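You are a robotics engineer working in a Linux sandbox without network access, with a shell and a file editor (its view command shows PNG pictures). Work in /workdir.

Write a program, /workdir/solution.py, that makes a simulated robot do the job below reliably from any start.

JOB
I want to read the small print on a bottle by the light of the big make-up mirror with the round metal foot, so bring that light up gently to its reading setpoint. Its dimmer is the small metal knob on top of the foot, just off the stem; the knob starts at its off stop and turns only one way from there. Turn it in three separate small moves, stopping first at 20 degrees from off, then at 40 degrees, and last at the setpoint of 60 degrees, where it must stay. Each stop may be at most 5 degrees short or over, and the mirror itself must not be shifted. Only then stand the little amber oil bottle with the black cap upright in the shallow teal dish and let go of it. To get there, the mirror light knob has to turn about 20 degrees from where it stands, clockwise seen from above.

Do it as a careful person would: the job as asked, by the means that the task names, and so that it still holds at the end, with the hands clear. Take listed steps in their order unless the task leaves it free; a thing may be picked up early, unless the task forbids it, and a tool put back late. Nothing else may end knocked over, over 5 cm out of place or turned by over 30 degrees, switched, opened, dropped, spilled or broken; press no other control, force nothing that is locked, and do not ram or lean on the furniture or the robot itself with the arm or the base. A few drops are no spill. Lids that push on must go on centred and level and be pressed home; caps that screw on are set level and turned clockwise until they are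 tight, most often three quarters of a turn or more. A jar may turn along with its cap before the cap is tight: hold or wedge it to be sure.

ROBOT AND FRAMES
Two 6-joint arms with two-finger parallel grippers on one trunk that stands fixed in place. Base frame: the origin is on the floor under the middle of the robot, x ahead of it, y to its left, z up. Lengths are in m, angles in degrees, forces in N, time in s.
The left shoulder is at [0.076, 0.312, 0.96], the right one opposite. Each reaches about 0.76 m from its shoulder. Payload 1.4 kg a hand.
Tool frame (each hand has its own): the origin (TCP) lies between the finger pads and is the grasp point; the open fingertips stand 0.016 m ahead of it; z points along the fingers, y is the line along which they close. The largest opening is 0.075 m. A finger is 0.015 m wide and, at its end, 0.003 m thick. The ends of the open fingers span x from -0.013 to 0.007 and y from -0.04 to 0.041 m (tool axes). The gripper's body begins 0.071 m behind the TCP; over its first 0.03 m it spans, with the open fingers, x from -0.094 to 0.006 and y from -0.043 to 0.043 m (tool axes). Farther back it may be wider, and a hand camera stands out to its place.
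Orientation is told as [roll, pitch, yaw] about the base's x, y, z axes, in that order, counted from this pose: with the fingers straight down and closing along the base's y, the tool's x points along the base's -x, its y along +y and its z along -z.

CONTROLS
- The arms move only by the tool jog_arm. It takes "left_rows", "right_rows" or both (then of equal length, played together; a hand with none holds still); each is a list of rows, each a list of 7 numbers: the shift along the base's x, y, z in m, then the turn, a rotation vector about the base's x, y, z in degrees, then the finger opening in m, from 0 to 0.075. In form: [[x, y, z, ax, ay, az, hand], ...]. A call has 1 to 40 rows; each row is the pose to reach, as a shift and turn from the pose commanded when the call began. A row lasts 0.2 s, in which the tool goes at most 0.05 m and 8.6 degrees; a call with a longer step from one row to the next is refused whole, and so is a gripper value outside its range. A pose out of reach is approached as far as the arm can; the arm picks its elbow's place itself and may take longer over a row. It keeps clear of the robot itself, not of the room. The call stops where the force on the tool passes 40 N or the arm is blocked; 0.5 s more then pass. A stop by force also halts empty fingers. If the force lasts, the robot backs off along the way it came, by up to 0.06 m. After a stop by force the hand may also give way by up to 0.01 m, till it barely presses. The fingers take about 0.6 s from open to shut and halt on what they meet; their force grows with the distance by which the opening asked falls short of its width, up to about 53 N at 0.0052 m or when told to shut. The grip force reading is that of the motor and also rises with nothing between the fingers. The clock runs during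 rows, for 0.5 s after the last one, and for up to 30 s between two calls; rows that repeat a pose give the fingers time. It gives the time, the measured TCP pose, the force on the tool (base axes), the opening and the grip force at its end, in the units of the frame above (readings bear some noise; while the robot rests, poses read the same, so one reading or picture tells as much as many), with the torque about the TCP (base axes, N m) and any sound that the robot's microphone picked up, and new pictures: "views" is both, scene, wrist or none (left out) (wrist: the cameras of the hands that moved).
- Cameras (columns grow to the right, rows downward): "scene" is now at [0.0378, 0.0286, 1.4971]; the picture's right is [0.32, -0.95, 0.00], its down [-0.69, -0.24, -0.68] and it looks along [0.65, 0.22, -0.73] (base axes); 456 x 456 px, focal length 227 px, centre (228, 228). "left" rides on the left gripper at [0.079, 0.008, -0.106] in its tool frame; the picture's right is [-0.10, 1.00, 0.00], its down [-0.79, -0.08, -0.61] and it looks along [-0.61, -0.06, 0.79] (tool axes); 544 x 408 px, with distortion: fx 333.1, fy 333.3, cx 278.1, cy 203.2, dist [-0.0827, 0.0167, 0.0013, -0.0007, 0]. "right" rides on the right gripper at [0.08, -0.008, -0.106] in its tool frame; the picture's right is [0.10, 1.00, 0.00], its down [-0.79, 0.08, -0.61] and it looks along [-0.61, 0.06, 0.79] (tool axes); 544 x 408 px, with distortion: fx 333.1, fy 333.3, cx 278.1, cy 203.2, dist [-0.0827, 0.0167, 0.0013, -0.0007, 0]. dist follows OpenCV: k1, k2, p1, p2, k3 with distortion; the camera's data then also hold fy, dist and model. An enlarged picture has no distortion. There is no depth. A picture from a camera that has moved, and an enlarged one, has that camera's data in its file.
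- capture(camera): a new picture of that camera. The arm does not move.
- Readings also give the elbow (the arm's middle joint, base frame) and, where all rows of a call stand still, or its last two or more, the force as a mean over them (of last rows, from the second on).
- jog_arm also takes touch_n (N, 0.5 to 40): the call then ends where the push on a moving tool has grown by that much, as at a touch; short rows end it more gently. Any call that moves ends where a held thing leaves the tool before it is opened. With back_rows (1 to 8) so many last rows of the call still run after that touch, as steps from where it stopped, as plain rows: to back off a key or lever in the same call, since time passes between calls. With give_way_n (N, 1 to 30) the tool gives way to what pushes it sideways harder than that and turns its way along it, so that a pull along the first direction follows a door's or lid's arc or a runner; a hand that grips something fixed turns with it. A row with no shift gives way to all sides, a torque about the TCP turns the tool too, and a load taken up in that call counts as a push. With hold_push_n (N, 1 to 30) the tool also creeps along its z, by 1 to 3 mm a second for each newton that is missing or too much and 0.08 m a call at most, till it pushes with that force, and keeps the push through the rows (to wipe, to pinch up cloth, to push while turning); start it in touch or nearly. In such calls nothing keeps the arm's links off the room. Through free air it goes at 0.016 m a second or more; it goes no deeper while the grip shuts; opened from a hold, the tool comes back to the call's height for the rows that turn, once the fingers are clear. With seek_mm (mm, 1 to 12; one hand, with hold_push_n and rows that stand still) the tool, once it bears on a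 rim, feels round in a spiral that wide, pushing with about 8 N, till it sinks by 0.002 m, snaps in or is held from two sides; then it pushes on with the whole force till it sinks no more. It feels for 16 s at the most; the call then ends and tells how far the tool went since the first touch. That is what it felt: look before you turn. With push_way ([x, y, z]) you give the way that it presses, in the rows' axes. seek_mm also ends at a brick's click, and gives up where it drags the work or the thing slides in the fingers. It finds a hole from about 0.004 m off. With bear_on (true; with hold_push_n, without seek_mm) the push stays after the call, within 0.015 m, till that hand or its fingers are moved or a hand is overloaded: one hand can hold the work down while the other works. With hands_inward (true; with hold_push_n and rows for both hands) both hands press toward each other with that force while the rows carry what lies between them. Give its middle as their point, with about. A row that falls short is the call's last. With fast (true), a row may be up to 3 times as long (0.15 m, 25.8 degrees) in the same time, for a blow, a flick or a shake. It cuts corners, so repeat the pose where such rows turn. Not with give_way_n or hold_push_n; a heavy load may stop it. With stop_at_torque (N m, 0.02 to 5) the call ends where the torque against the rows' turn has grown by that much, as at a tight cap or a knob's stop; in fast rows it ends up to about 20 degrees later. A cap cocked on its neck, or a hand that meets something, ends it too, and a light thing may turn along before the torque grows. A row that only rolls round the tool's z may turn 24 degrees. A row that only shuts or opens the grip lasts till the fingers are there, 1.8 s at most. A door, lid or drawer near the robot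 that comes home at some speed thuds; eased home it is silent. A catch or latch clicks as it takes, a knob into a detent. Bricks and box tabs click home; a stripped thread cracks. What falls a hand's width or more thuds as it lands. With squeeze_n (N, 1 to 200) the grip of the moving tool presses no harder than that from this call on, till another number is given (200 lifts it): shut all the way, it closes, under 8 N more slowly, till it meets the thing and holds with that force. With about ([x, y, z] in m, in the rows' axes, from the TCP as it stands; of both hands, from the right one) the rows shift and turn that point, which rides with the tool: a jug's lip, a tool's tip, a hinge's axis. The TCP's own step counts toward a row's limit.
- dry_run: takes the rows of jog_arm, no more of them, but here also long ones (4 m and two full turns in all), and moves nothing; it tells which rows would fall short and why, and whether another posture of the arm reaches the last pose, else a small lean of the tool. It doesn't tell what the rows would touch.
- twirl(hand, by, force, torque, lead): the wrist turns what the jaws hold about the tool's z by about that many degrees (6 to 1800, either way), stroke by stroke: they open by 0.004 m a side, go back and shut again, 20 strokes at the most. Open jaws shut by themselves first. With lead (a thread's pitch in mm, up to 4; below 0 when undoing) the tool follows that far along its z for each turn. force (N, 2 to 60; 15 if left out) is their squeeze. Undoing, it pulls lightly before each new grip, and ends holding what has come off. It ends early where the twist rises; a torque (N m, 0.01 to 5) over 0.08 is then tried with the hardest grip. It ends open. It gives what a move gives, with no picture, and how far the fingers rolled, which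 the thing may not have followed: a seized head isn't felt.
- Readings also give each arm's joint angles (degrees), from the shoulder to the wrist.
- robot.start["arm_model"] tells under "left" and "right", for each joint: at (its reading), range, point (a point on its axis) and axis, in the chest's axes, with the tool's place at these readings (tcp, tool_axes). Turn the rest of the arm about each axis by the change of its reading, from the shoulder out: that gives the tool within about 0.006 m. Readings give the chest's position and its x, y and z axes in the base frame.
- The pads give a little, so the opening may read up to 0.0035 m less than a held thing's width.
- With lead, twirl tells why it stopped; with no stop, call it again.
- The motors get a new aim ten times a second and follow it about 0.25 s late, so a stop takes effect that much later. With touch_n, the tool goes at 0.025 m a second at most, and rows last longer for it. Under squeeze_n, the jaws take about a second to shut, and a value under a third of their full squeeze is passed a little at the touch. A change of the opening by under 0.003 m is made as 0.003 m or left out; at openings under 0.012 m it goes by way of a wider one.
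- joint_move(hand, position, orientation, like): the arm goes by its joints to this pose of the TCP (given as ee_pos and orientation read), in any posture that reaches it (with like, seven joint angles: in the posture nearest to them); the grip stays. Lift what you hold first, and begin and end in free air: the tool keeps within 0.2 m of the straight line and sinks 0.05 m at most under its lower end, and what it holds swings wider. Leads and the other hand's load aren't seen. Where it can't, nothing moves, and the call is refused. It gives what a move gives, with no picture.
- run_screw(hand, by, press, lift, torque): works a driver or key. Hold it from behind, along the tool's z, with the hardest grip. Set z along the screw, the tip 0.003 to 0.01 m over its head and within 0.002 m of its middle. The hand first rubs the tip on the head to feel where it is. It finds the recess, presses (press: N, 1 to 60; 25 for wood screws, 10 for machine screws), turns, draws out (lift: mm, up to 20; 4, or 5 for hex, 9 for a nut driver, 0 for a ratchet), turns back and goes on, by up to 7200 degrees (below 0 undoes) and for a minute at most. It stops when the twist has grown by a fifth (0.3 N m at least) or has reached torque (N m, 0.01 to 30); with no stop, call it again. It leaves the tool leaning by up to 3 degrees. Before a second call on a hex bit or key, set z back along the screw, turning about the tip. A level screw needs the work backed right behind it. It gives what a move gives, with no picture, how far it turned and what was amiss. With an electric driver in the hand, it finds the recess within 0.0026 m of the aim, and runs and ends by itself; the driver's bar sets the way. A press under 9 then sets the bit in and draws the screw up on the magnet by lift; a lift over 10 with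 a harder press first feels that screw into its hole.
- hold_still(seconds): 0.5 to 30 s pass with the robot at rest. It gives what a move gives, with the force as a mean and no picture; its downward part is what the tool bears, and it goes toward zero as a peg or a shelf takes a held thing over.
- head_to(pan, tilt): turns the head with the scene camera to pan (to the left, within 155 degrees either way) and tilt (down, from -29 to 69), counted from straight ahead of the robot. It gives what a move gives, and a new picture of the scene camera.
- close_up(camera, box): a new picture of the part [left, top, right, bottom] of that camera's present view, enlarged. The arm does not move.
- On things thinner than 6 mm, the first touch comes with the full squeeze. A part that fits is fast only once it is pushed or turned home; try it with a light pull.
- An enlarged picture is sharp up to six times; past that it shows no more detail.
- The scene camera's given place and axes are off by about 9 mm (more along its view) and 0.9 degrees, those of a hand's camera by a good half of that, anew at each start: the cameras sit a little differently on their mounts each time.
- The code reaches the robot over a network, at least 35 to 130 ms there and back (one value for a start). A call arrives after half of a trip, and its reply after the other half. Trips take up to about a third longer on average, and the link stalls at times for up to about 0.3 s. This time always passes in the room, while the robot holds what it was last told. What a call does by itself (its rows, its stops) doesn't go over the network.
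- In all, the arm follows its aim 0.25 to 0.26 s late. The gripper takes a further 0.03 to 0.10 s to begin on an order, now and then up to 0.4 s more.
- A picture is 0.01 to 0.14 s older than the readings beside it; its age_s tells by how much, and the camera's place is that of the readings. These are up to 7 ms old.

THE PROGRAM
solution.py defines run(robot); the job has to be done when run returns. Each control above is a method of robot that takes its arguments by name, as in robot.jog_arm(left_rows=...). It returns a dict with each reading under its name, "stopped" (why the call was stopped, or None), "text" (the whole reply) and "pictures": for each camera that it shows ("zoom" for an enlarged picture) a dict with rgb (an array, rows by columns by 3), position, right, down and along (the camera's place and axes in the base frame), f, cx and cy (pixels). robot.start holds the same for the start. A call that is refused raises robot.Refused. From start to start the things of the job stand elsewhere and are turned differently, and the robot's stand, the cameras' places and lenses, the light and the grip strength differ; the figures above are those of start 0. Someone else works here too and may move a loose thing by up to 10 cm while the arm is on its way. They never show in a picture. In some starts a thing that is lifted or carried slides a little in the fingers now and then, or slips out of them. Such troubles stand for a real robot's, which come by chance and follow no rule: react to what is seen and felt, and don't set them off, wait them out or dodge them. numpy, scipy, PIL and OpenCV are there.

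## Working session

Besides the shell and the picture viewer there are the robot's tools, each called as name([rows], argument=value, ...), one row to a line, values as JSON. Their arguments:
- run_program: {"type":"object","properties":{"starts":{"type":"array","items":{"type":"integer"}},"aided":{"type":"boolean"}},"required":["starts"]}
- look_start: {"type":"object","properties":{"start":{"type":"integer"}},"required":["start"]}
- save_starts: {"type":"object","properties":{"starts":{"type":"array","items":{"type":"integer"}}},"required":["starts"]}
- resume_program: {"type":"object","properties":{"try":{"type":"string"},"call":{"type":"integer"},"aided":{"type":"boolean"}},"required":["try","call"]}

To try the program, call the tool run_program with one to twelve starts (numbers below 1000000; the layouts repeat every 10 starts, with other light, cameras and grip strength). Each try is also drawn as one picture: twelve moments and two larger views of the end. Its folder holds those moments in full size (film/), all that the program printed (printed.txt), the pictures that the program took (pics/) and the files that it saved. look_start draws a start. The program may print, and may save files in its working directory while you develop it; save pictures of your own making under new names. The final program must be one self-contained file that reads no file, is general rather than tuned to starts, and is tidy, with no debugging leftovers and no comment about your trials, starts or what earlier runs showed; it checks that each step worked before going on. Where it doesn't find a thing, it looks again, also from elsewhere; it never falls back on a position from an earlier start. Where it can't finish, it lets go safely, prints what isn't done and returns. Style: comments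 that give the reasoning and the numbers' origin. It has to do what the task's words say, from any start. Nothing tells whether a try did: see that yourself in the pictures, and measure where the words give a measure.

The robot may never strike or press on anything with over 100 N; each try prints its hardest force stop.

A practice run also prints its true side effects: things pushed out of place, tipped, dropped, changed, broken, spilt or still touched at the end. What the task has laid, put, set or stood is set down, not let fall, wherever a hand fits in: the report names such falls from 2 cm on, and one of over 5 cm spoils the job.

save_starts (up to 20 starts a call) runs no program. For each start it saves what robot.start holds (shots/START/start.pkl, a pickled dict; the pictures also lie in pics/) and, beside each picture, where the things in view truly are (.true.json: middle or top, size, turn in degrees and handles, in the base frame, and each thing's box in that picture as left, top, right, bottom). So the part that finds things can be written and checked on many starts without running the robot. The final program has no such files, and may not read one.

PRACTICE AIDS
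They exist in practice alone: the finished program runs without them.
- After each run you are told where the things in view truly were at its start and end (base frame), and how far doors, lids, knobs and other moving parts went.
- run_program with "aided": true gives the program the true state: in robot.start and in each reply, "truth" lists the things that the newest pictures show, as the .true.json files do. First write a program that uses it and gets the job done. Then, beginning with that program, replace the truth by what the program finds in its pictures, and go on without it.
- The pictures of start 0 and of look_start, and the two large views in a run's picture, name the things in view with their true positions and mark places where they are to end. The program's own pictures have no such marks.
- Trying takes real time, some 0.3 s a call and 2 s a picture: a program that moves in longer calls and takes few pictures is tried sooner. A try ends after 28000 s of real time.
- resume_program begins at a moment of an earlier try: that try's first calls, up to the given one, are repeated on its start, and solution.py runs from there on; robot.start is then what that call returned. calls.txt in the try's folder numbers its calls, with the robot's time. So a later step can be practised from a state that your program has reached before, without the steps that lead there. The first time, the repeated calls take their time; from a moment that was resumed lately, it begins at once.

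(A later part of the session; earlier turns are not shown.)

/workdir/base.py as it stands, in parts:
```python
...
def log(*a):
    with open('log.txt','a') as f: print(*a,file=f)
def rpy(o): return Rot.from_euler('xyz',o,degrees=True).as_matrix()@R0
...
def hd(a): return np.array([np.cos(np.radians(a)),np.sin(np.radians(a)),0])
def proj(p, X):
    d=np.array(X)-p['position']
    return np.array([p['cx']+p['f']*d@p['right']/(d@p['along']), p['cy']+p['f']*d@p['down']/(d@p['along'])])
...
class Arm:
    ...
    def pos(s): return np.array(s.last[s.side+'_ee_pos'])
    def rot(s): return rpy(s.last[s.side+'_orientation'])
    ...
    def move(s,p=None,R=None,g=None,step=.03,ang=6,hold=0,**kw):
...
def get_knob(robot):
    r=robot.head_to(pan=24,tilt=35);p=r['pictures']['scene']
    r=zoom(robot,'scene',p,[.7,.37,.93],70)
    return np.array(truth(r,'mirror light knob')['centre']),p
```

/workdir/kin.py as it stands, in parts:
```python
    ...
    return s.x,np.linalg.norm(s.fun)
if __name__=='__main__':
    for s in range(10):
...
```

View /workdir/w/a.png

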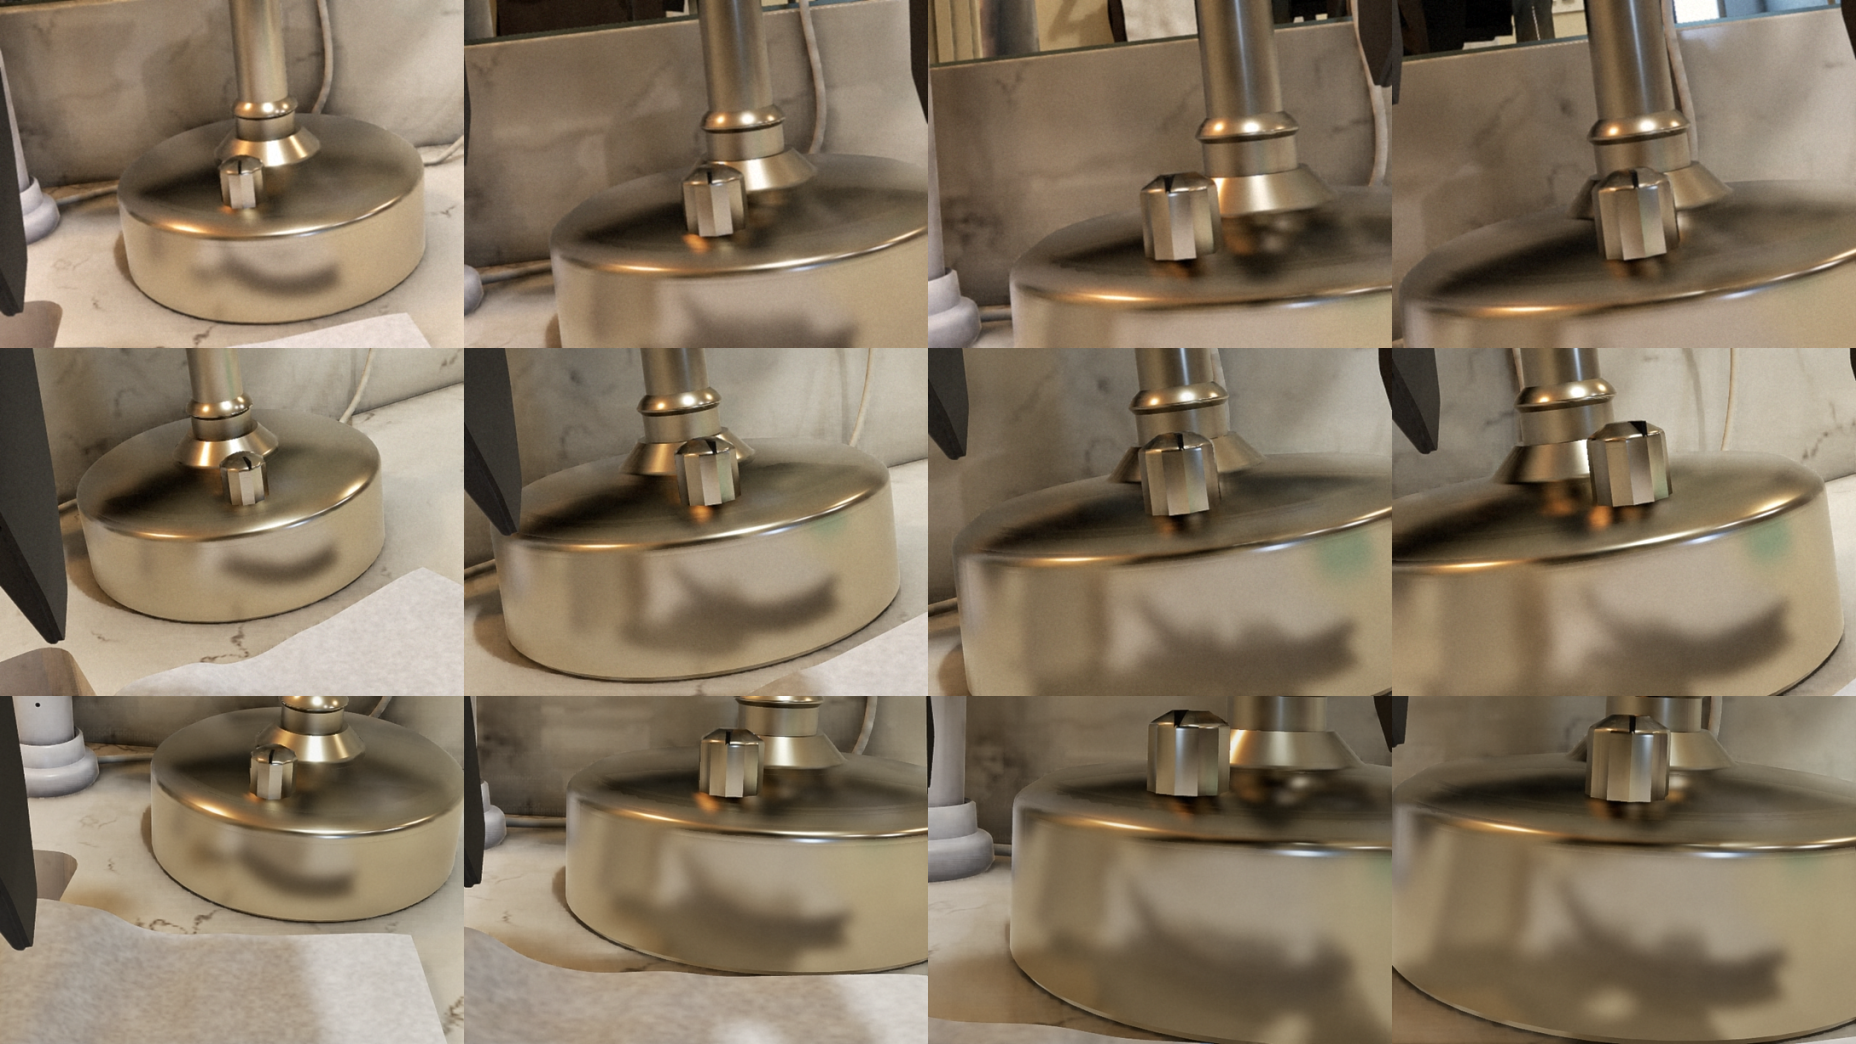

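```bash
cd /workdir; cat > fit0.py <<'EOF'
import pickle,numpy as np,cv2
from scipy.optimize import minimize
from scipy.spatial.transform import Rotation as Rot
np.set_printoptions(precision=4,suppress=True,linewidth=200)
Z=np.array([0,0,1.])
M=dict(rb=.0695,zb=.001,rw=.070,rr=.0697,zr=.038,rc=.0245,zc=.049,rn=.0145,zn=.058,zk=.0675,rk=.015,rs0=.012,rs1=.0112,kd=.0485,kr=.009,kz0=.046,kz1=.0615,rt=.062,zt=.0425)
def arc(r,z,a0,span,n,c=(0,0)):
    a=a0+np.linspace(-span,span,n);return np.c_[c[0]+r*np.cos(a),c[1]+r*np.sin(a),np.full(n,z)],np.c_[-np.sin(a),np.cos(a),0*a]
def seg(p,q,n):
    t=np.linspace(.1,.9,n)[:,None];p=np.array(p);q=np.array(q);return p+t*(q-p),np.tile((q-p)/np.linalg.norm(q-p),(n,1))
def edges(M,eye,turn=0.):
    a0=np.arctan2(eye[1],eye[0]);D=np.hypot(*eye[:2]);E=[]
    pol=lambda r,a,z:[r*np.cos(a),r*np.sin(a),z]
    E+=[arc(M['rb'],M['zb'],a0,1.15,40),arc(M['rr'],M['zr'],a0,1.2,40),arc(M['rc'],M['zc'],a0,1.3,24),arc(M['rn'],M['zn'],a0,1.2,14),arc(M['rk'],M['zk'],a0,1.2,14)]
    for s in(-1,1):
        for r0,z0,r1,z1,n in((M['rw'],.002,M['rw'],.037,14),(M['rc'],M['zc'],M['rn']+.002,M['zn'],6),(M['rn'],M['zn'],M['rn'],M['zk'],6),(M['rs0'],.076,M['rs1'],.13,20)):
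            a=a0+s*np.arccos(r0/D);E.append(seg(pol(r0,a,z0),pol(r1,a,z1),n))
    c=M['kd']*np.array([np.cos(KA),np.sin(KA),0]);b0=np.arctan2(*(eye-c)[1::-1])
    nb=sum(len(e[0]) for e in E)
    for k in range(12):
        a=k*np.pi/6-turn
        if np.cos(a-b0)>.5:E.append(seg(c+pol(M['kr'],a,M['kz0']),c+pol(M['kr'],a,M['kz1']),8))
    for s in(-1,1):
        a=b0+s*1.52;E.append(seg(c+pol(M['kr']*.985,a,M['kz0']),c+pol(M['kr']*.985,a,M['kz1']),8))
    E+=[arc(M['kr']*.97,M['kz0'],b0,.9,12,c),arc(M['kr']*.97,M['kz1'],b0,.9,12,c)]
    return np.vstack([e[0] for e in E]),np.vstack([e[1] for e in E])
KA=np.radians(-10.3)
def campose(p,C,yaw):
    Rm=Rot.from_euler('z',yaw-90,degrees=True).as_matrix();Rc=np.array([p['right'],p['down'],p['along']])
    return Rc@Rm,Rc@(C-p['position'])
def pix(p,X): return X[:,:2]/X[:,2:]*p['f']+[p['cx']-.5,p['cy']-.5]
def load(runs):
    out=[]
    for r in runs:
        D=pickle.load(open(r+'/d.pkl','rb'));m=D['lighted make-up mirror']
        for v in D['v']: out.append((v[1],)+campose(v[1],np.r_[m['centre'][:2],.9],m['yaw']))
    return out
def field(rgb,sig):
    g=cv2.GaussianBlur(np.log(rgb.astype(np.float32)+20),(0,0),sig)
    gx=cv2.Sobel(g,-1,1,0)*sig/8;gy=cv2.Sobel(g,-1,0,1)*sig/8
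    a=(gx*gx-gy*gy).sum(2);b=2*(gx*gy).sum(2);m=(gx*gx+gy*gy).sum(2)
    k=1/(m+.05**2);return np.dstack([a*k,b*k])
def score(p,F,R,t,M,turn=0.):
    P,T=edges(M,-R.T@t,turn);u=pix(p,P@R.T+t);d=pix(p,(P+1e-3*T)@R.T+t)-u;th=2*np.arctan2(d[:,0],-d[:,1])
    f=cv2.remap(F,u[None].astype(np.float32),None,cv2.INTER_LINEAR)[0]
    return f[:,0]*np.cos(th)+f[:,1]*np.sin(th),u,th
def coarse(p,R,t,M):
    F=field(p['rgb'],3.);best=(-1,)
    for it in range(2):
      R0,t0=R,t
      for roll in np.arange(-8,8.1,2):
       for sc in(.94,.97,1,1.03,1.06):
        Q=Rot.from_rotvec(t0/np.linalg.norm(t0)*np.radians(roll)).as_matrix();R1=Q@R0;t1=t0*sc
        _,u,th=score(p,F,R1,t1,M);Fp=np.pad(F,((400,400),(400,400),(0,0)))[::2,::2];ui=np.round((u+400)/2).astype(int);S=0;w=80
        for (x,y),h in zip(ui[::2],th[::2]):
            if w<=x<Fp.shape[1]-w-1 and w<=y<Fp.shape[0]-w-1: S=S+Fp[y-w:y+w+1,x-w:x+w+1]@[np.cos(h),np.sin(h)]
        y,x=np.unravel_index(S.argmax(),S.shape)
        if S.max()>best[0]:
            Q=Rot.from_rotvec(np.array([-(y-w),x-w,0])*2/p['f']).as_matrix();best=(S.max(),Q@R1,Q@t1)
      _,R,t=best;best=(-1,)
    return R,t
def apply(R,t,x):
    c=R@[.03,0,.05]+t;Q=Rot.from_rotvec(x[:3]*.01).as_matrix();return Q@R,Q@(t-c)+c+x[3:6]*[3e-4,3e-4,1e-3]
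def refine(p,R,t,M,sigs=(3,2,1.3)):
    for sg in sigs:
        F=field(p['rgb'],sg);r=minimize(lambda x:-score(p,F,*apply(R,t,x),M)[0].mean(),np.zeros(6),method='BFGS',options=dict(eps=.15,maxiter=30));R,t=apply(R,t,r.x)
    return R,t,-r.fun
def draw(p,R,t,M,k=1):
    im=cv2.resize(p['rgb'][:,:,::-1],None,fx=k,fy=k,interpolation=cv2.INTER_CUBIC);P,_=edges(M,-R.T@t)
    for u in (pix(p,P@R.T+t)+.5)*k-.5: cv2.circle(im,tuple(np.round(u*4).astype(int)),4,(0,255,0),-1,cv2.LINE_AA,2)
    return im[::-1,::-1]
if __name__=='__main__':
    V=load([f'runs/005_start{s}' for s in(0,2,8)]);S=[]
    for p,R,t in V:
        R1,t1=coarse(p,R,t,M);R1,t1,sc=refine(p,R1,t1,M);S.append([p,R1,t1])
        print(round(sc,3),Rot.from_matrix(R1@R.T).as_rotvec(degrees=True).round(1),(-R1.T@t1+R.T@t)*1000)
    pickle.dump(S,open('w/S.pkl','wb'))
    cv2.imwrite('w/a.png',np.vstack([np.hstack([draw(*S[i+j],M) for j in (0,1,3)]) for i in(0,4,8)]))
EOF
time python3 fit0.py
```

```text
0.551 [ 3.7 -0.3 -2.4] [-0.4502 -2.0638 -0.0625]
0.372 [ 4.5 -0.5 -1.8] [ 8.412  -0.9643  3.7982]
0.241 [ 5.  -0.4 -3.6] [12.8977  3.1982  5.6992]
0.419 [ 3.8 -1.3 -3.9] [0.8557 5.5569 6.3026]
0.539 [-0.6 -1.1 -2.9] [ 5.1621 -0.5232  7.2523]
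0.521 [-0.3 -1.7 -2.9] [6.6389 2.9735 1.0562]
0.347 [-0.8 -1.6 -2.1] [14.6097 -0.0937  5.0719]
0.364 [-1.2 -0.8 -2.1] [1.1865 2.8409 1.6284]
0.482 [-2.7 -3.3  7.6] [-1.5006  6.6578 -3.7475]
0.437 [-3.1 -3.2  6.2] [-7.0277  3.3399 -4.7645]
0.333 [-3.7 -2.5  5.7] [-8.2983 -2.3049 -4.0268]
0.351 [-3.1 -2.1  8.2] [-7.4835  3.2203 -4.2363]
real	0m33.454s
user	0m32.128s
sys	0m0.309s
```

View /workdir/w/a.png

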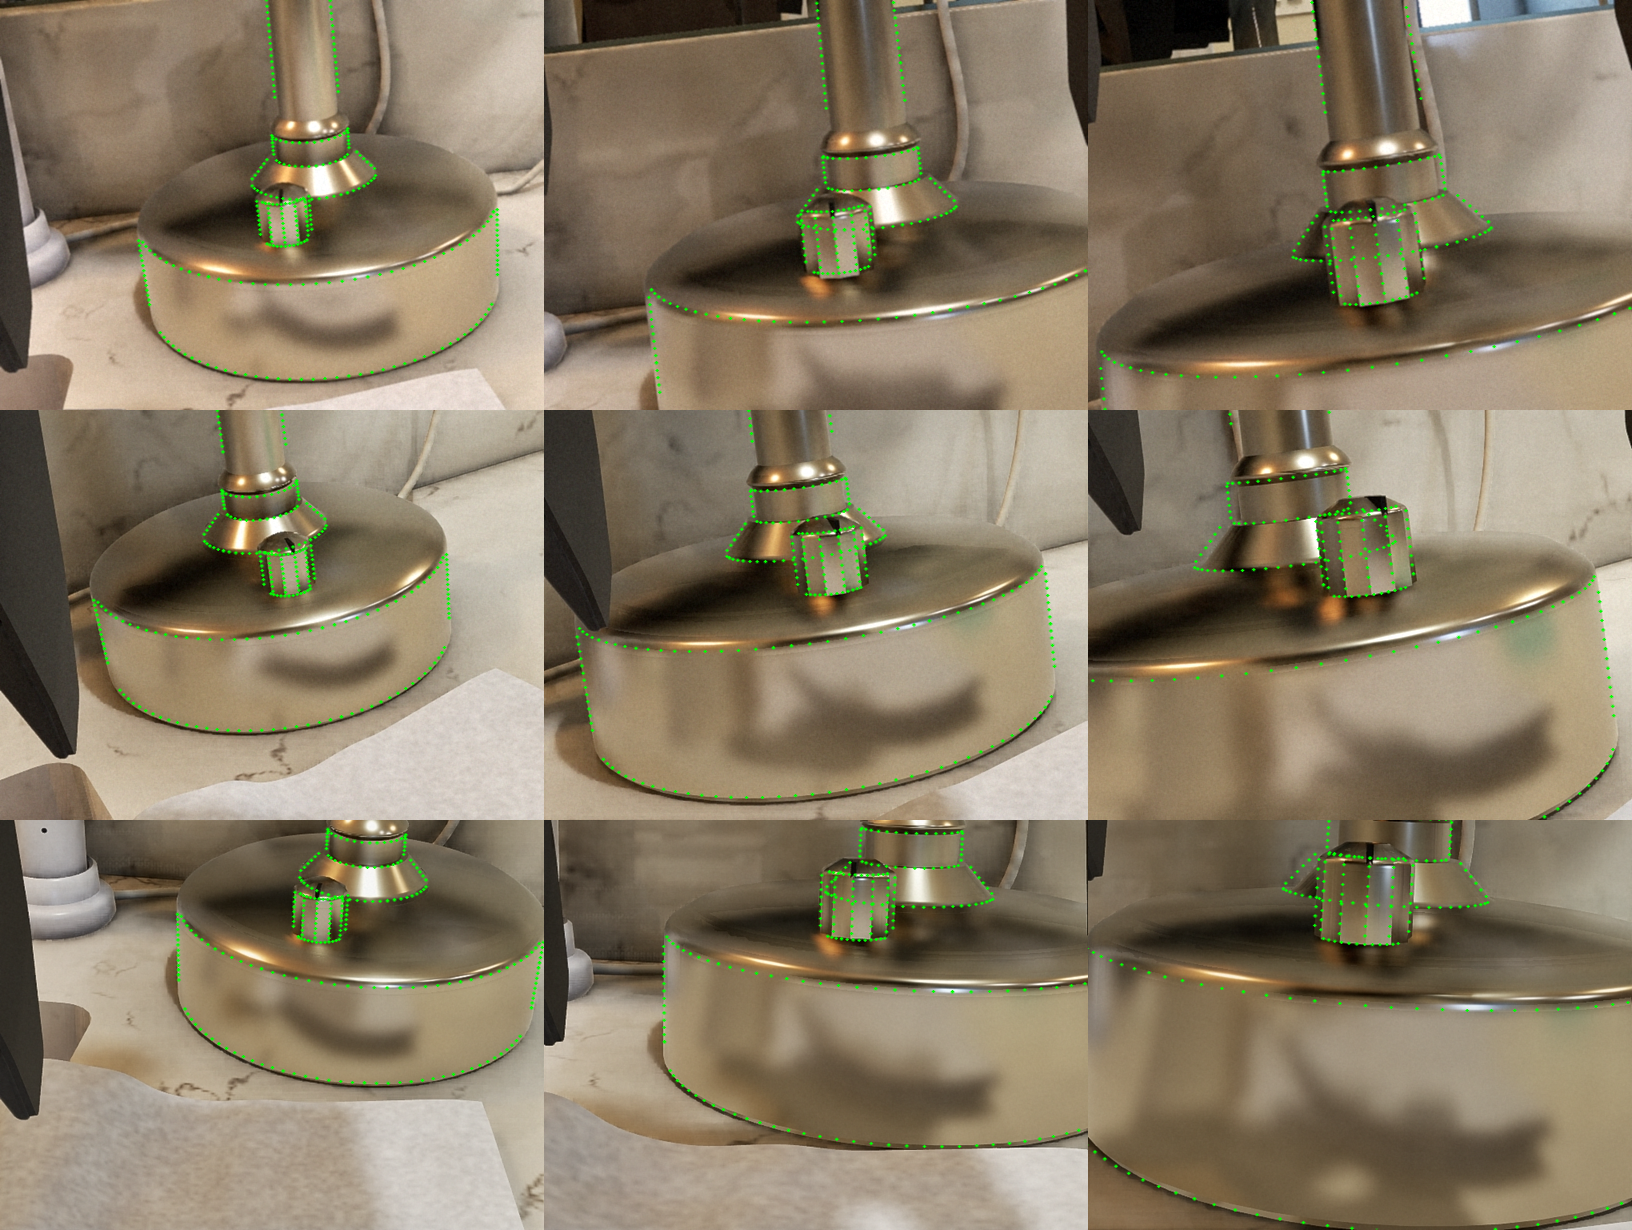

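```bash
cd /workdir; cat > fit1.py <<'EOF'
import fit0
from fit0 import *
from scipy.optimize import least_squares
from scipy.sparse import lil_matrix
S=pickle.load(open('w/S.pkl','rb'))
M['ka']=-10.3e-3;M['rs0']=.0112;M['rs1']=.010
keys=['rb','zb','rr','rc','zc','rn','zn','zk','rk','rs0','rs1','kd','kr','kz0','kz1','ka']
def setM(x):
    m=dict(M)
    for k,v in zip(keys,x): m[k]=M[k]+v*1e-3
    fit0.KA=np.radians(m['ka']*1e3);return m
def match(p,G,R,t,m,L):
    eye=-R.T@t;P,T=edges(m,eye);u=pix(p,P@R.T+t);d=pix(p,(P+1e-3*T)@R.T+t)-u;n=np.c_[-d[:,1],d[:,0]];n/=np.linalg.norm(n,axis=1)[:,None]
    s=np.arange(-2.5*L,2.5*L+.01,.25);q=(u[:,None]+s[None,:,None]*n[:,None]).astype(np.float32)
    gx=cv2.remap(G[0],q,None,cv2.INTER_LINEAR);gy=cv2.remap(G[1],q,None,cv2.INTER_LINEAR)
    a=np.linalg.norm(gx*n[:,None,:1]+gy*n[:,None,1:],axis=2);b=np.linalg.norm(gx*n[:,None,1:]-gy*n[:,None,:1],axis=2)
    e=np.maximum(a-b,0);k=(e*np.exp(-.5*(s/L/1.5)**2)).argmax(1);w=e[np.arange(len(k)),k];w=w/(w+.04)
    c=m['kd']*np.array([np.cos(fit0.KA),np.sin(fit0.KA)]);v=P-eye;tt=((c-eye[:2])@v[:,:2].T)/(v[:,:2]**2).sum(1);X=eye+tt[:,None]*v
    w[(np.hypot(*P[:,:2].T)<.03)&(np.linalg.norm(X[:,:2]-c,axis=1)<.0095)&(X[:,2]<.0655)]=0
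    return u+s[k,None]*n,n,w,eye
Gs=[]
for p,R,t in S:
    g=cv2.GaussianBlur(np.log(p['rgb'].astype(np.float32)+20),(0,0),1.0);Gs.append((cv2.Sobel(g,-1,1,0)/8,cv2.Sobel(g,-1,0,1)/8))
for L in(4,3,3,2,2,1.5,1.5,1.2):
    m=setM(np.zeros(len(keys)));C=[match(p,G,R,t,m,L) for (p,R,t),G in zip(S,Gs)];nk=len(keys)
    def res(x):
        m=setM(x[:nk]);o=[]
        for i,((p,R,t),(q,n,w,eye)) in enumerate(zip(S,C)):
            R,t=apply(R,t,x[nk+6*i:nk+6*i+6]);P,_=edges(m,eye)
            o.append(((pix(p,P@R.T+t)-q)*n).sum(1)*w if len(P)==len(q) else np.zeros(len(q)))
        return np.r_[np.concatenate(o),x*.1]
    r=least_squares(res,np.zeros(nk+6*len(S)),loss='cauchy',f_scale=L/2,max_nfev=5)
    M.update(setM(r.x[:nk]))
    for i,s in enumerate(S): s[1:]=apply(s[1],s[2],r.x[nk+6*i:nk+6*i+6])
    print(L,np.abs(r.fun).mean().round(3))
print({k:round(v*1e3,2) for k,v in M.items()})
V=load([f'runs/005_start{s}' for s in(0,2,8)])
for (p,R,t),(_,R1,t1) in zip(V,S): print(Rot.from_matrix(R1@R.T).as_rotvec(degrees=True).round(1),((-R1.T@t1+R.T@t)*1000).round(1))
pickle.dump((S,M),open('w/S1.pkl','wb'))
def crop(s):
    im=draw(*s,M,3);u=pix(s[0],(s[1]@[.03,0,.06]+s[2])[None])[0];x,y=(np.array([544,408])-u)*3;x=int(np.clip(x,300,1332));y=int(np.clip(y,270,954));return im[y-270:y+270,x-300:x+300]
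cv2.imwrite('w/a.png',np.hstack([crop(S[i]) for i in(2,7,10)]))
EOF
time python3 fit1.py
```

```text
4 0.847
3 0.616
3 0.588
2 0.416
2 0.41
1.5 0.317
1.5 0.306
1.2 0.24
{'rb': np.float64(69.21), 'zb': np.float64(-2.23), 'rw': 70.0, 'rr': np.float64(70.99), 'zr': 38.0, 'rc': np.float64(23.77), 'zc': np.float64(47.08), 'rn': np.float64(13.42), 'zn': np.float64(55.54), 'zk': np.float64(64.88), 'rk': np.float64(12.6), 'rs0': np.float64(11.0), 'rs1': np.float64(11.1), 'kd': np.float64(48.93), 'kr': np.float64(9.35), 'kz0': np.float64(44.0), 'kz1': np.float64(59.51), 'rt': 62.0, 'zt': 42.5, 'ka': np.float64(-10.65)}
[ 4.8  0.3 -2.5] [ 3.3 -6.8 -7.7]
[ 4.3 -0.5 -2.8] [-2.  -1.4  1. ]
[ 2.7  0.5 -0.5] [ 3.  -4.5 10.6]
[ 3.2 -0.2 -3.3] [-0.   1.6  6.6]
[ 0.5 -1.  -3.3] [ 6.3 -2.6 -2. ]
[-0.7 -1.1 -2.9] [5.5 0.6 1. ]
[-0.5 -1.  -2.8] [ 6.9 -0.8  1. ]
[-1.4 -1.5 -2.6] [5.8 2.8 0.5]
[-2.  -2.7  7.5] [ -0.3   3.3 -10.6]
[-3.2 -2.9  7. ] [-6.1  1.9 -6.5]
[-3.9 -2.5  6.2] [-8.9 -3.  -5.5]
[-2.8 -3.2  7.5] [-4.1  6.3 -6.7]
real	0m24.756s
user	0m27.638s
sys	0m0.265s
```

View /workdir/w/a.png

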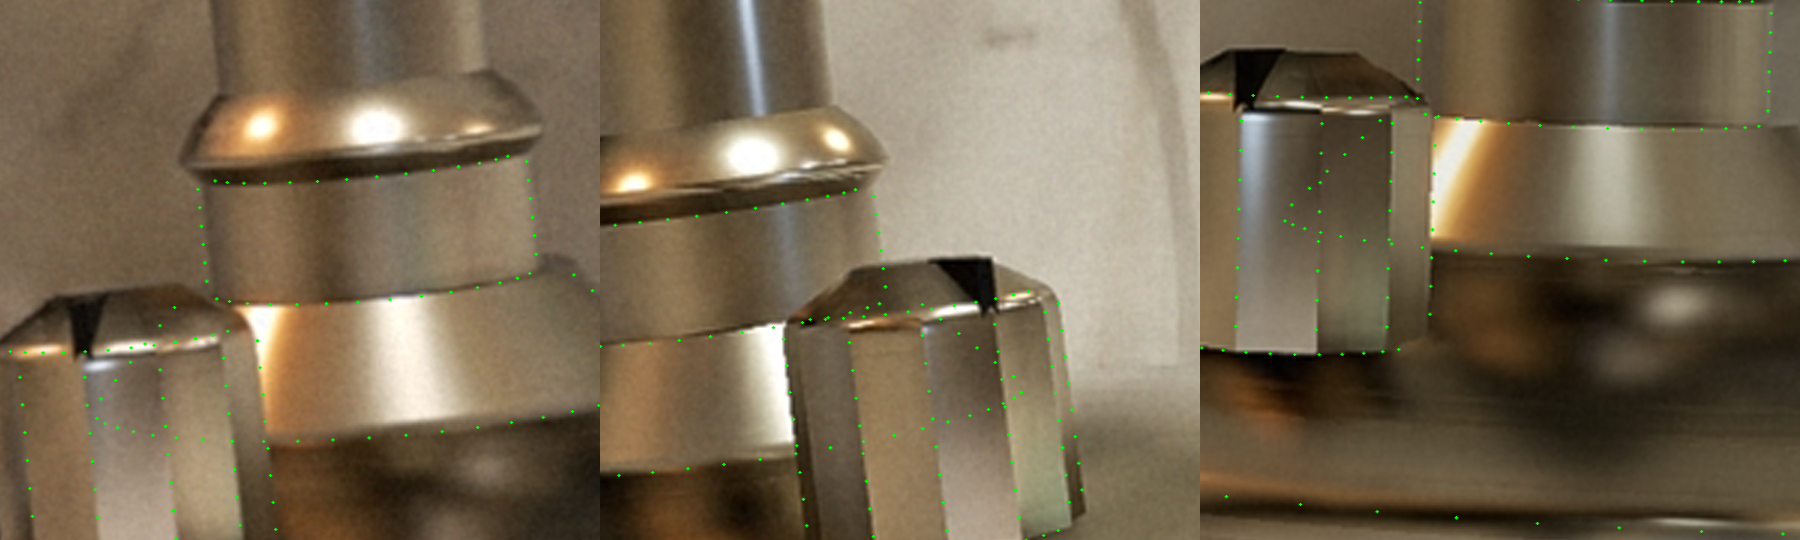

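```bash
cd /workdir; cat > e4.py <<'EOF'
def run(robot):
    D={}
    K,sp=get_knob(robot);D['K']=K
    a=Arm(robot,'left')
    az=np.degrees(np.arctan2(K[1]-.3,K[0]-.06))
    if a.p[2]<1: a.move([a.p[0],a.p[1],1.02])
    a.move([.38,.36,1.05],rpy([0,-25,az]))
    a.move(K-.2*hd(az)+[0,0,.07],rpy([0,-10,az]),hold=3)
    D['f']=[]
    for g in (.075,.04,.02,0):
        r=a.move(g=g,hold=4)
        p=robot.start['pictures']['left'];h=120 if g>.05 else 70
        z=robot.close_up(camera='left',box=[p['cx']-h,175-h*.75,p['cx']+h,175+h*.75])
        D['f'].append((z['pictures']['zoom'],a.pos(),a.rot(),r['left_gripper_width']))
    pickle.dump(D,open('d.pkl','wb'))
EOF
cat base.py e4.py > solution.py
```

```text
(no output)
```

run_program(starts=[1], aided=true)

```text
start 1: the program ran to its end; ended at 12 s after 12 calls; force stops 0; side effects: none; picture: runs/006_start1/film.png
truly, at the start (base frame, m): oil dropper bottle middle [0.413, 0.151, 0.94], turned -83.0 degrees; ring dish middle [0.572, 0.117, 0.909], turned -147.0 degrees; white face cloth middle [0.503, 0.403, 0.907], its own corners [[0.371, 0.295, 0.905], [0.375, 0.3, 0.91], [0.669, 0.368, 0.908], [0.665, 0.371, 0.903]], 50% lying open; main cupboard inner door middle [0.42, -0.205, 0.592], turned to 0.0 degrees (shut 0.0, open 100.0); lid middle [0.413, 0.151, 0.974], turned -83.0 degrees; main cupboard outer door middle [0.463, -0.57, 0.592], turned to 0.0 degrees (shut 0.0, open 92.0)
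truly, at the end (base frame, m): oil dropper bottle middle [0.413, 0.151, 0.94], turned -83.0 degrees; ring dish middle [0.572, 0.117, 0.909], turned -147.0 degrees; white face cloth middle [0.503, 0.403, 0.907], its own corners [[0.371, 0.295, 0.905], [0.375, 0.3, 0.91], [0.669, 0.368, 0.908], [0.665, 0.371, 0.903]], 50% lying open; lid middle [0.413, 0.151, 0.974], turned -83.0 degrees; lighted make-up mirror middle [0.751, 0.421, 1.096], turned -89.0 degrees; main cupboard inner door middle [0.42, -0.205, 0.592], turned to 0.0 degrees (shut 0.0, open 100.0); top vanity drawer middle [0.547, 0.186, 0.771], slid to 0.0 (shut 0.0, open 0.38); mirror cord middle [0.838, 0.318, 1.041]; lighted mirror head middle [0.751, 0.421, 1.282], turned to 29.6 degrees (shut -10.0, open 32.0); basin plug middle [0.582, 0.609, 0.751], turned -83.0 degrees; main cupboard outer door middle [0.463, -0.57, 0.592], turned to 0.0 degrees (shut 0.0, open 92.0); bandage box middle [0.699, 0.013, 0.951], turned -83.0 degrees; wrapped bandage middle [0.704, 0.015, 0.944], its own corners [[0.66, 0.025, 0.902], [0.664, -0.005, 0.902], [0.735, 0.003, 0.996], [0.731, 0.033, 0.996]], 68% lying open
truly, parts that move: main cupboard inner door turns from 0 (shut) to 100 (open) degrees: 0 at the start, 0 to 0 on the way, 0 at the end; main cupboard outer door turns from 0 (shut) to 92 (open) degrees: 0 at the start, 0 to 0 on the way, 0 at the end; mirror light knob turns from 0 (shut) to 90 (open) degrees: 0 at the start, 0 to 0 on the way, 0 at the end; top vanity drawer slides from 0 (shut) to 380 (open) mm: 0 at the start, 0 to 0 on the way, 0 at the end; flosser button slides from 0 (shut) to 2 (open) mm: -0 at the start, -0 to -0 on the way, -0 at the end; lighted mirror head turns from -10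 (shut) to 32 (open) degrees: 29.6 at the start, 29.6 to 29.6 on the way, 29.6 at the end; soap pump slides from 0 (shut) to 12 (open) mm: -0 at the start, -0 to -0 on the way, -0 at the end
```

```bash
cd /workdir; python3 - <<'EOF'
import pickle,numpy as np,cv2
D=pickle.load(open('runs/006_start1/d.pkl','rb'))
print([f[3] for f in D['f']])
ims=[f[0]['rgb'][:,:,::-1] for f in D['f']]
ims=[(255*(i/255.)**.6).astype(np.uint8) for i in ims]
cv2.imwrite('w/a.png',np.vstack([np.hstack(ims[:2]),np.hstack(ims[2:])]))
EOF
```

```text
[0.075, 0.04, 0.02, 0.0]
```

View /workdir/w/a.png

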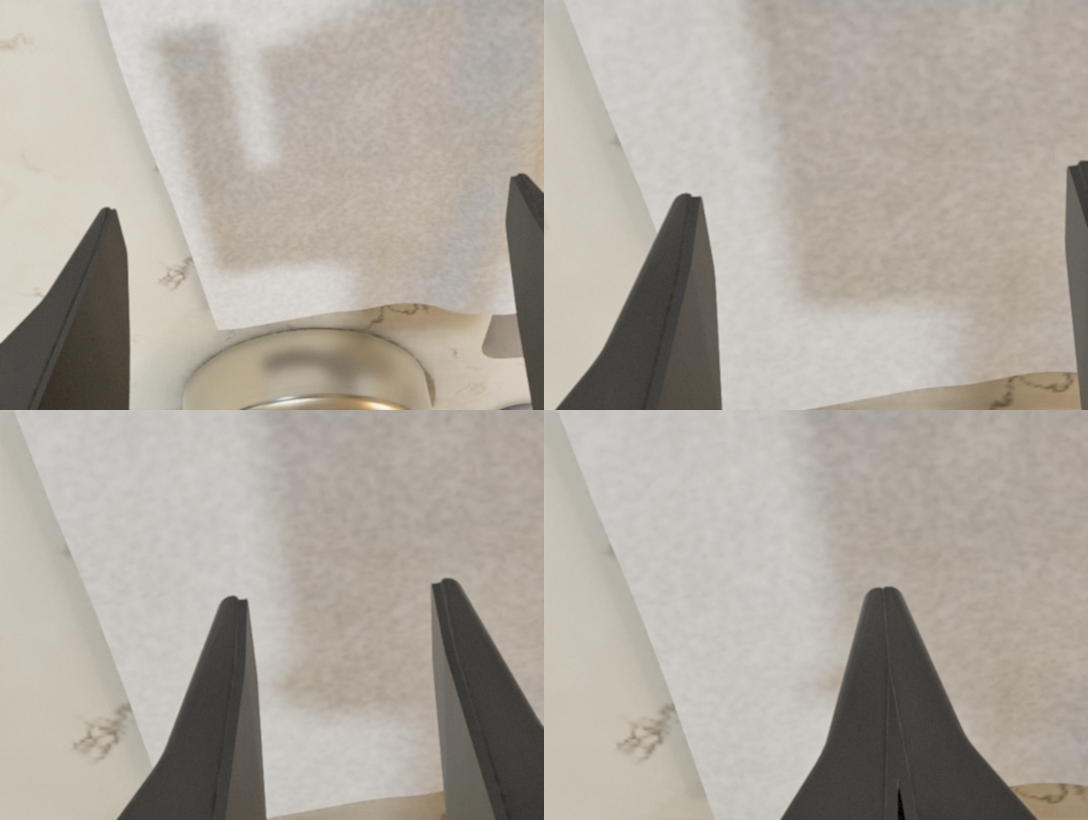

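```bash
cd /workdir; cat > tips.py <<'EOF'
from base import *
def tip(p,guess,win):
    g=cv2.GaussianBlur(p['rgb'].mean(2).astype(np.float32),(0,0),.7);x0,y0=max(0,int(guess[0]-win)),max(0,int(guess[1]-win));c=g[y0:y0+2*win,x0:x0+2*win]
    k=4;c=cv2.resize(c,None,fx=k,fy=k,interpolation=cv2.INTER_CUBIC)
    lo=np.percentile(c[-k*3:],10);hi=np.median(c[:win*k//2])
    n,lab,st,_=cv2.connectedComponentsWithStats((c<(lo+hi)/2).astype(np.uint8));i=1+st[1:,4].argmax();ys,xs=np.nonzero(lab==i);top=ys.min();m=ys<top+.0025*p['f']*k
    return np.array([x0+(xs[m].mean()+.5)/k,y0+top/k]),hi/lo
def solve(p,P,R,w,out):
    rays=[]
    for s in(-1,1):
        u,c=tip(p,proj(p,P+R@[.004,s*w/2,.016]),int(p['f']*.07));out.append(round(c,1))
        x=(u-[p['cx'],p['cy']])/p['f']
        if 'dist' in p: x=cv2.undistortPoints(x[None,None],np.eye(3),p['dist']).ravel()
        rays.append(R.T@(p['along']+x[0]*p['right']+x[1]*p['down']))
    o=R.T@(p['position']-P);l=np.linalg.lstsq(np.c_[-rays[0],rays[1]],[0,w+.001,0],rcond=None)[0]
    return o+(rays[0]*l[0]+rays[1]*l[1])/2, (rays[1]*l[1]-rays[0]*l[0]),o
D=pickle.load(open('runs/006_start1/d.pkl','rb'))
for p,P,R,w in D['f'][:3]: print([x*1000 for x in solve(p,P,R,w,[])])
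for side in('left','right'):
  A=[]
  for s in range(20):
    d=pickle.load(open(f'shots/{s}/start.pkl','rb'));o=[]
    r=solve(d['pictures'][side],np.array(d[side+'_ee_pos']),rpy(d[side+'_orientation']),.075,o)
    if min(o)>2.5:A.append(r[0])
    if side=='left':print(s,*[(x*1000).round(1) for x in r],*o,d['pictures'][side]['f'],d['pictures'][side]['cx'])
  print(side,len(A),np.mean(A,0)*1000,np.std(A,0)*1000)
EOF
python3 tips.py
```

```text
[array([8.0826, 6.7391, 9.757 ]), array([-0.286 , 75.9985, -0.1773]), array([  80.6043,    6.8036, -107.2561])]
[array([10.375 ,  7.2473,  6.1598]), array([-0.0223, 41.    , -0.0138]), array([  80.5455,    7.2518, -107.4231])]
[array([13.8821,  7.355 ,  0.1231]), array([ 0.0483, 20.9998,  0.0298]), array([  80.3248,    7.2916, -107.4829])]
0 [13.7  2.3  7.1] [ 0.8 76.   0.4] [  80.9    7.2 -107.4] 11.4 3.4 333.1 278.1
1 [12.7  6.8 10.8] [ 7.2 75.1  4.1] [  80.6    7.4 -107.3] 6.1 0.9 333.1 278.1
2 [ 8.9 -2.8 14.7] [ 0.5 76.   0.3] [  80.8    7.5 -107.3] 10.1 6.7 333.1 278.1
3 [ 3.2 -3.6 20. ] [-0.1 76.  -0. ] [  80.6    7.7 -107.4] 6.6 3.4 333.1 278.1
4 [7.2 5.6 5.6] [ 0.4 76.   0.3] [  80.3    7.1 -107.2] 6.5 2.6 333.1 278.1
5 [ 1.4 -3.5 17.3] [-1.5 76.  -1. ] [  80.5    7.2 -107.2] 14.8 8.9 333.1 278.1
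6 [15.   2.9  4.7] [ 0.5 76.   0.3] [  80.9    7.3 -107.1] 8.8 2.7 333.1 278.1
7 [10.9  4.5 11.9] [ 0.8 76.   0.4] [  80.6    7.  -107.3] 6.4 2.8 333.1 278.1
8 [ 9.7 -0.3  4.3] [-0.2 76.  -0.2] [  80.5    7.1 -107.2] 4.6 6.3 333.1 278.1
9 [14.7  4.   8. ] [-0.4 76.  -0.2] [  80.6    7.1 -107.4] 5.6 3.0 333.1 278.1
10 [ 8.8  4.4 13.4] [ 0.6 76.   0.3] [  80.5    7.1 -107.5] 10.6 3.3 333.1 278.1
11 [21.8  1.3 -6.2] [-0.4 76.  -0.3] [  80.5    7.2 -107.5] 3.5 1.8 333.1 278.1
12 [ 7.7  8.4 13.7] [ 0.4 76.   0.2] [  80.6    7.4 -107.5] 11.6 1.5 333.1 278.1
13 [10.4 -5.   9.1] [-0.3 76.  -0.2] [  80.6    7.4 -107.1] 3.7 5.3 333.1 278.1
14 [-0.3  2.1  9.7] [ 0.6 76.   0.4] [  80.8    7.4 -107.4] 4.9 6.0 333.1 278.1
15 [ 5.4 -0.8 20. ] [ 0.3 76.   0.2] [  80.5    6.9 -107.5] 10.2 7.5 333.1 278.1
16 [ 3.5 -2.3 12.5] [-0.4 76.  -0.3] [  80.7    7.1 -107.1] 11.8 4.1 333.1 278.1
17 [9.3 0.2 8.7] [-0.1 76.  -0.1] [  80.5    7.3 -107.3] 5.8 4.6 333.1 278.1
18 [10.5 -5.2  6.2] [ 0.3 76.   0.2] [  80.6    7.1 -107.1] 4.4 5.5 333.1 278.1
19 [20.7  1.1  5.9] [-0.5 76.  -0.3] [  80.5    7.  -107.4] 2.6 1.7 333.1 278.1
left 16 [ 8.2542  0.1394 10.8232] [4.4295 3.501  4.9833]
right 18 [ 8.5418  2.1612 13.3625] [3.3795 3.6607 6.904 ]
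```

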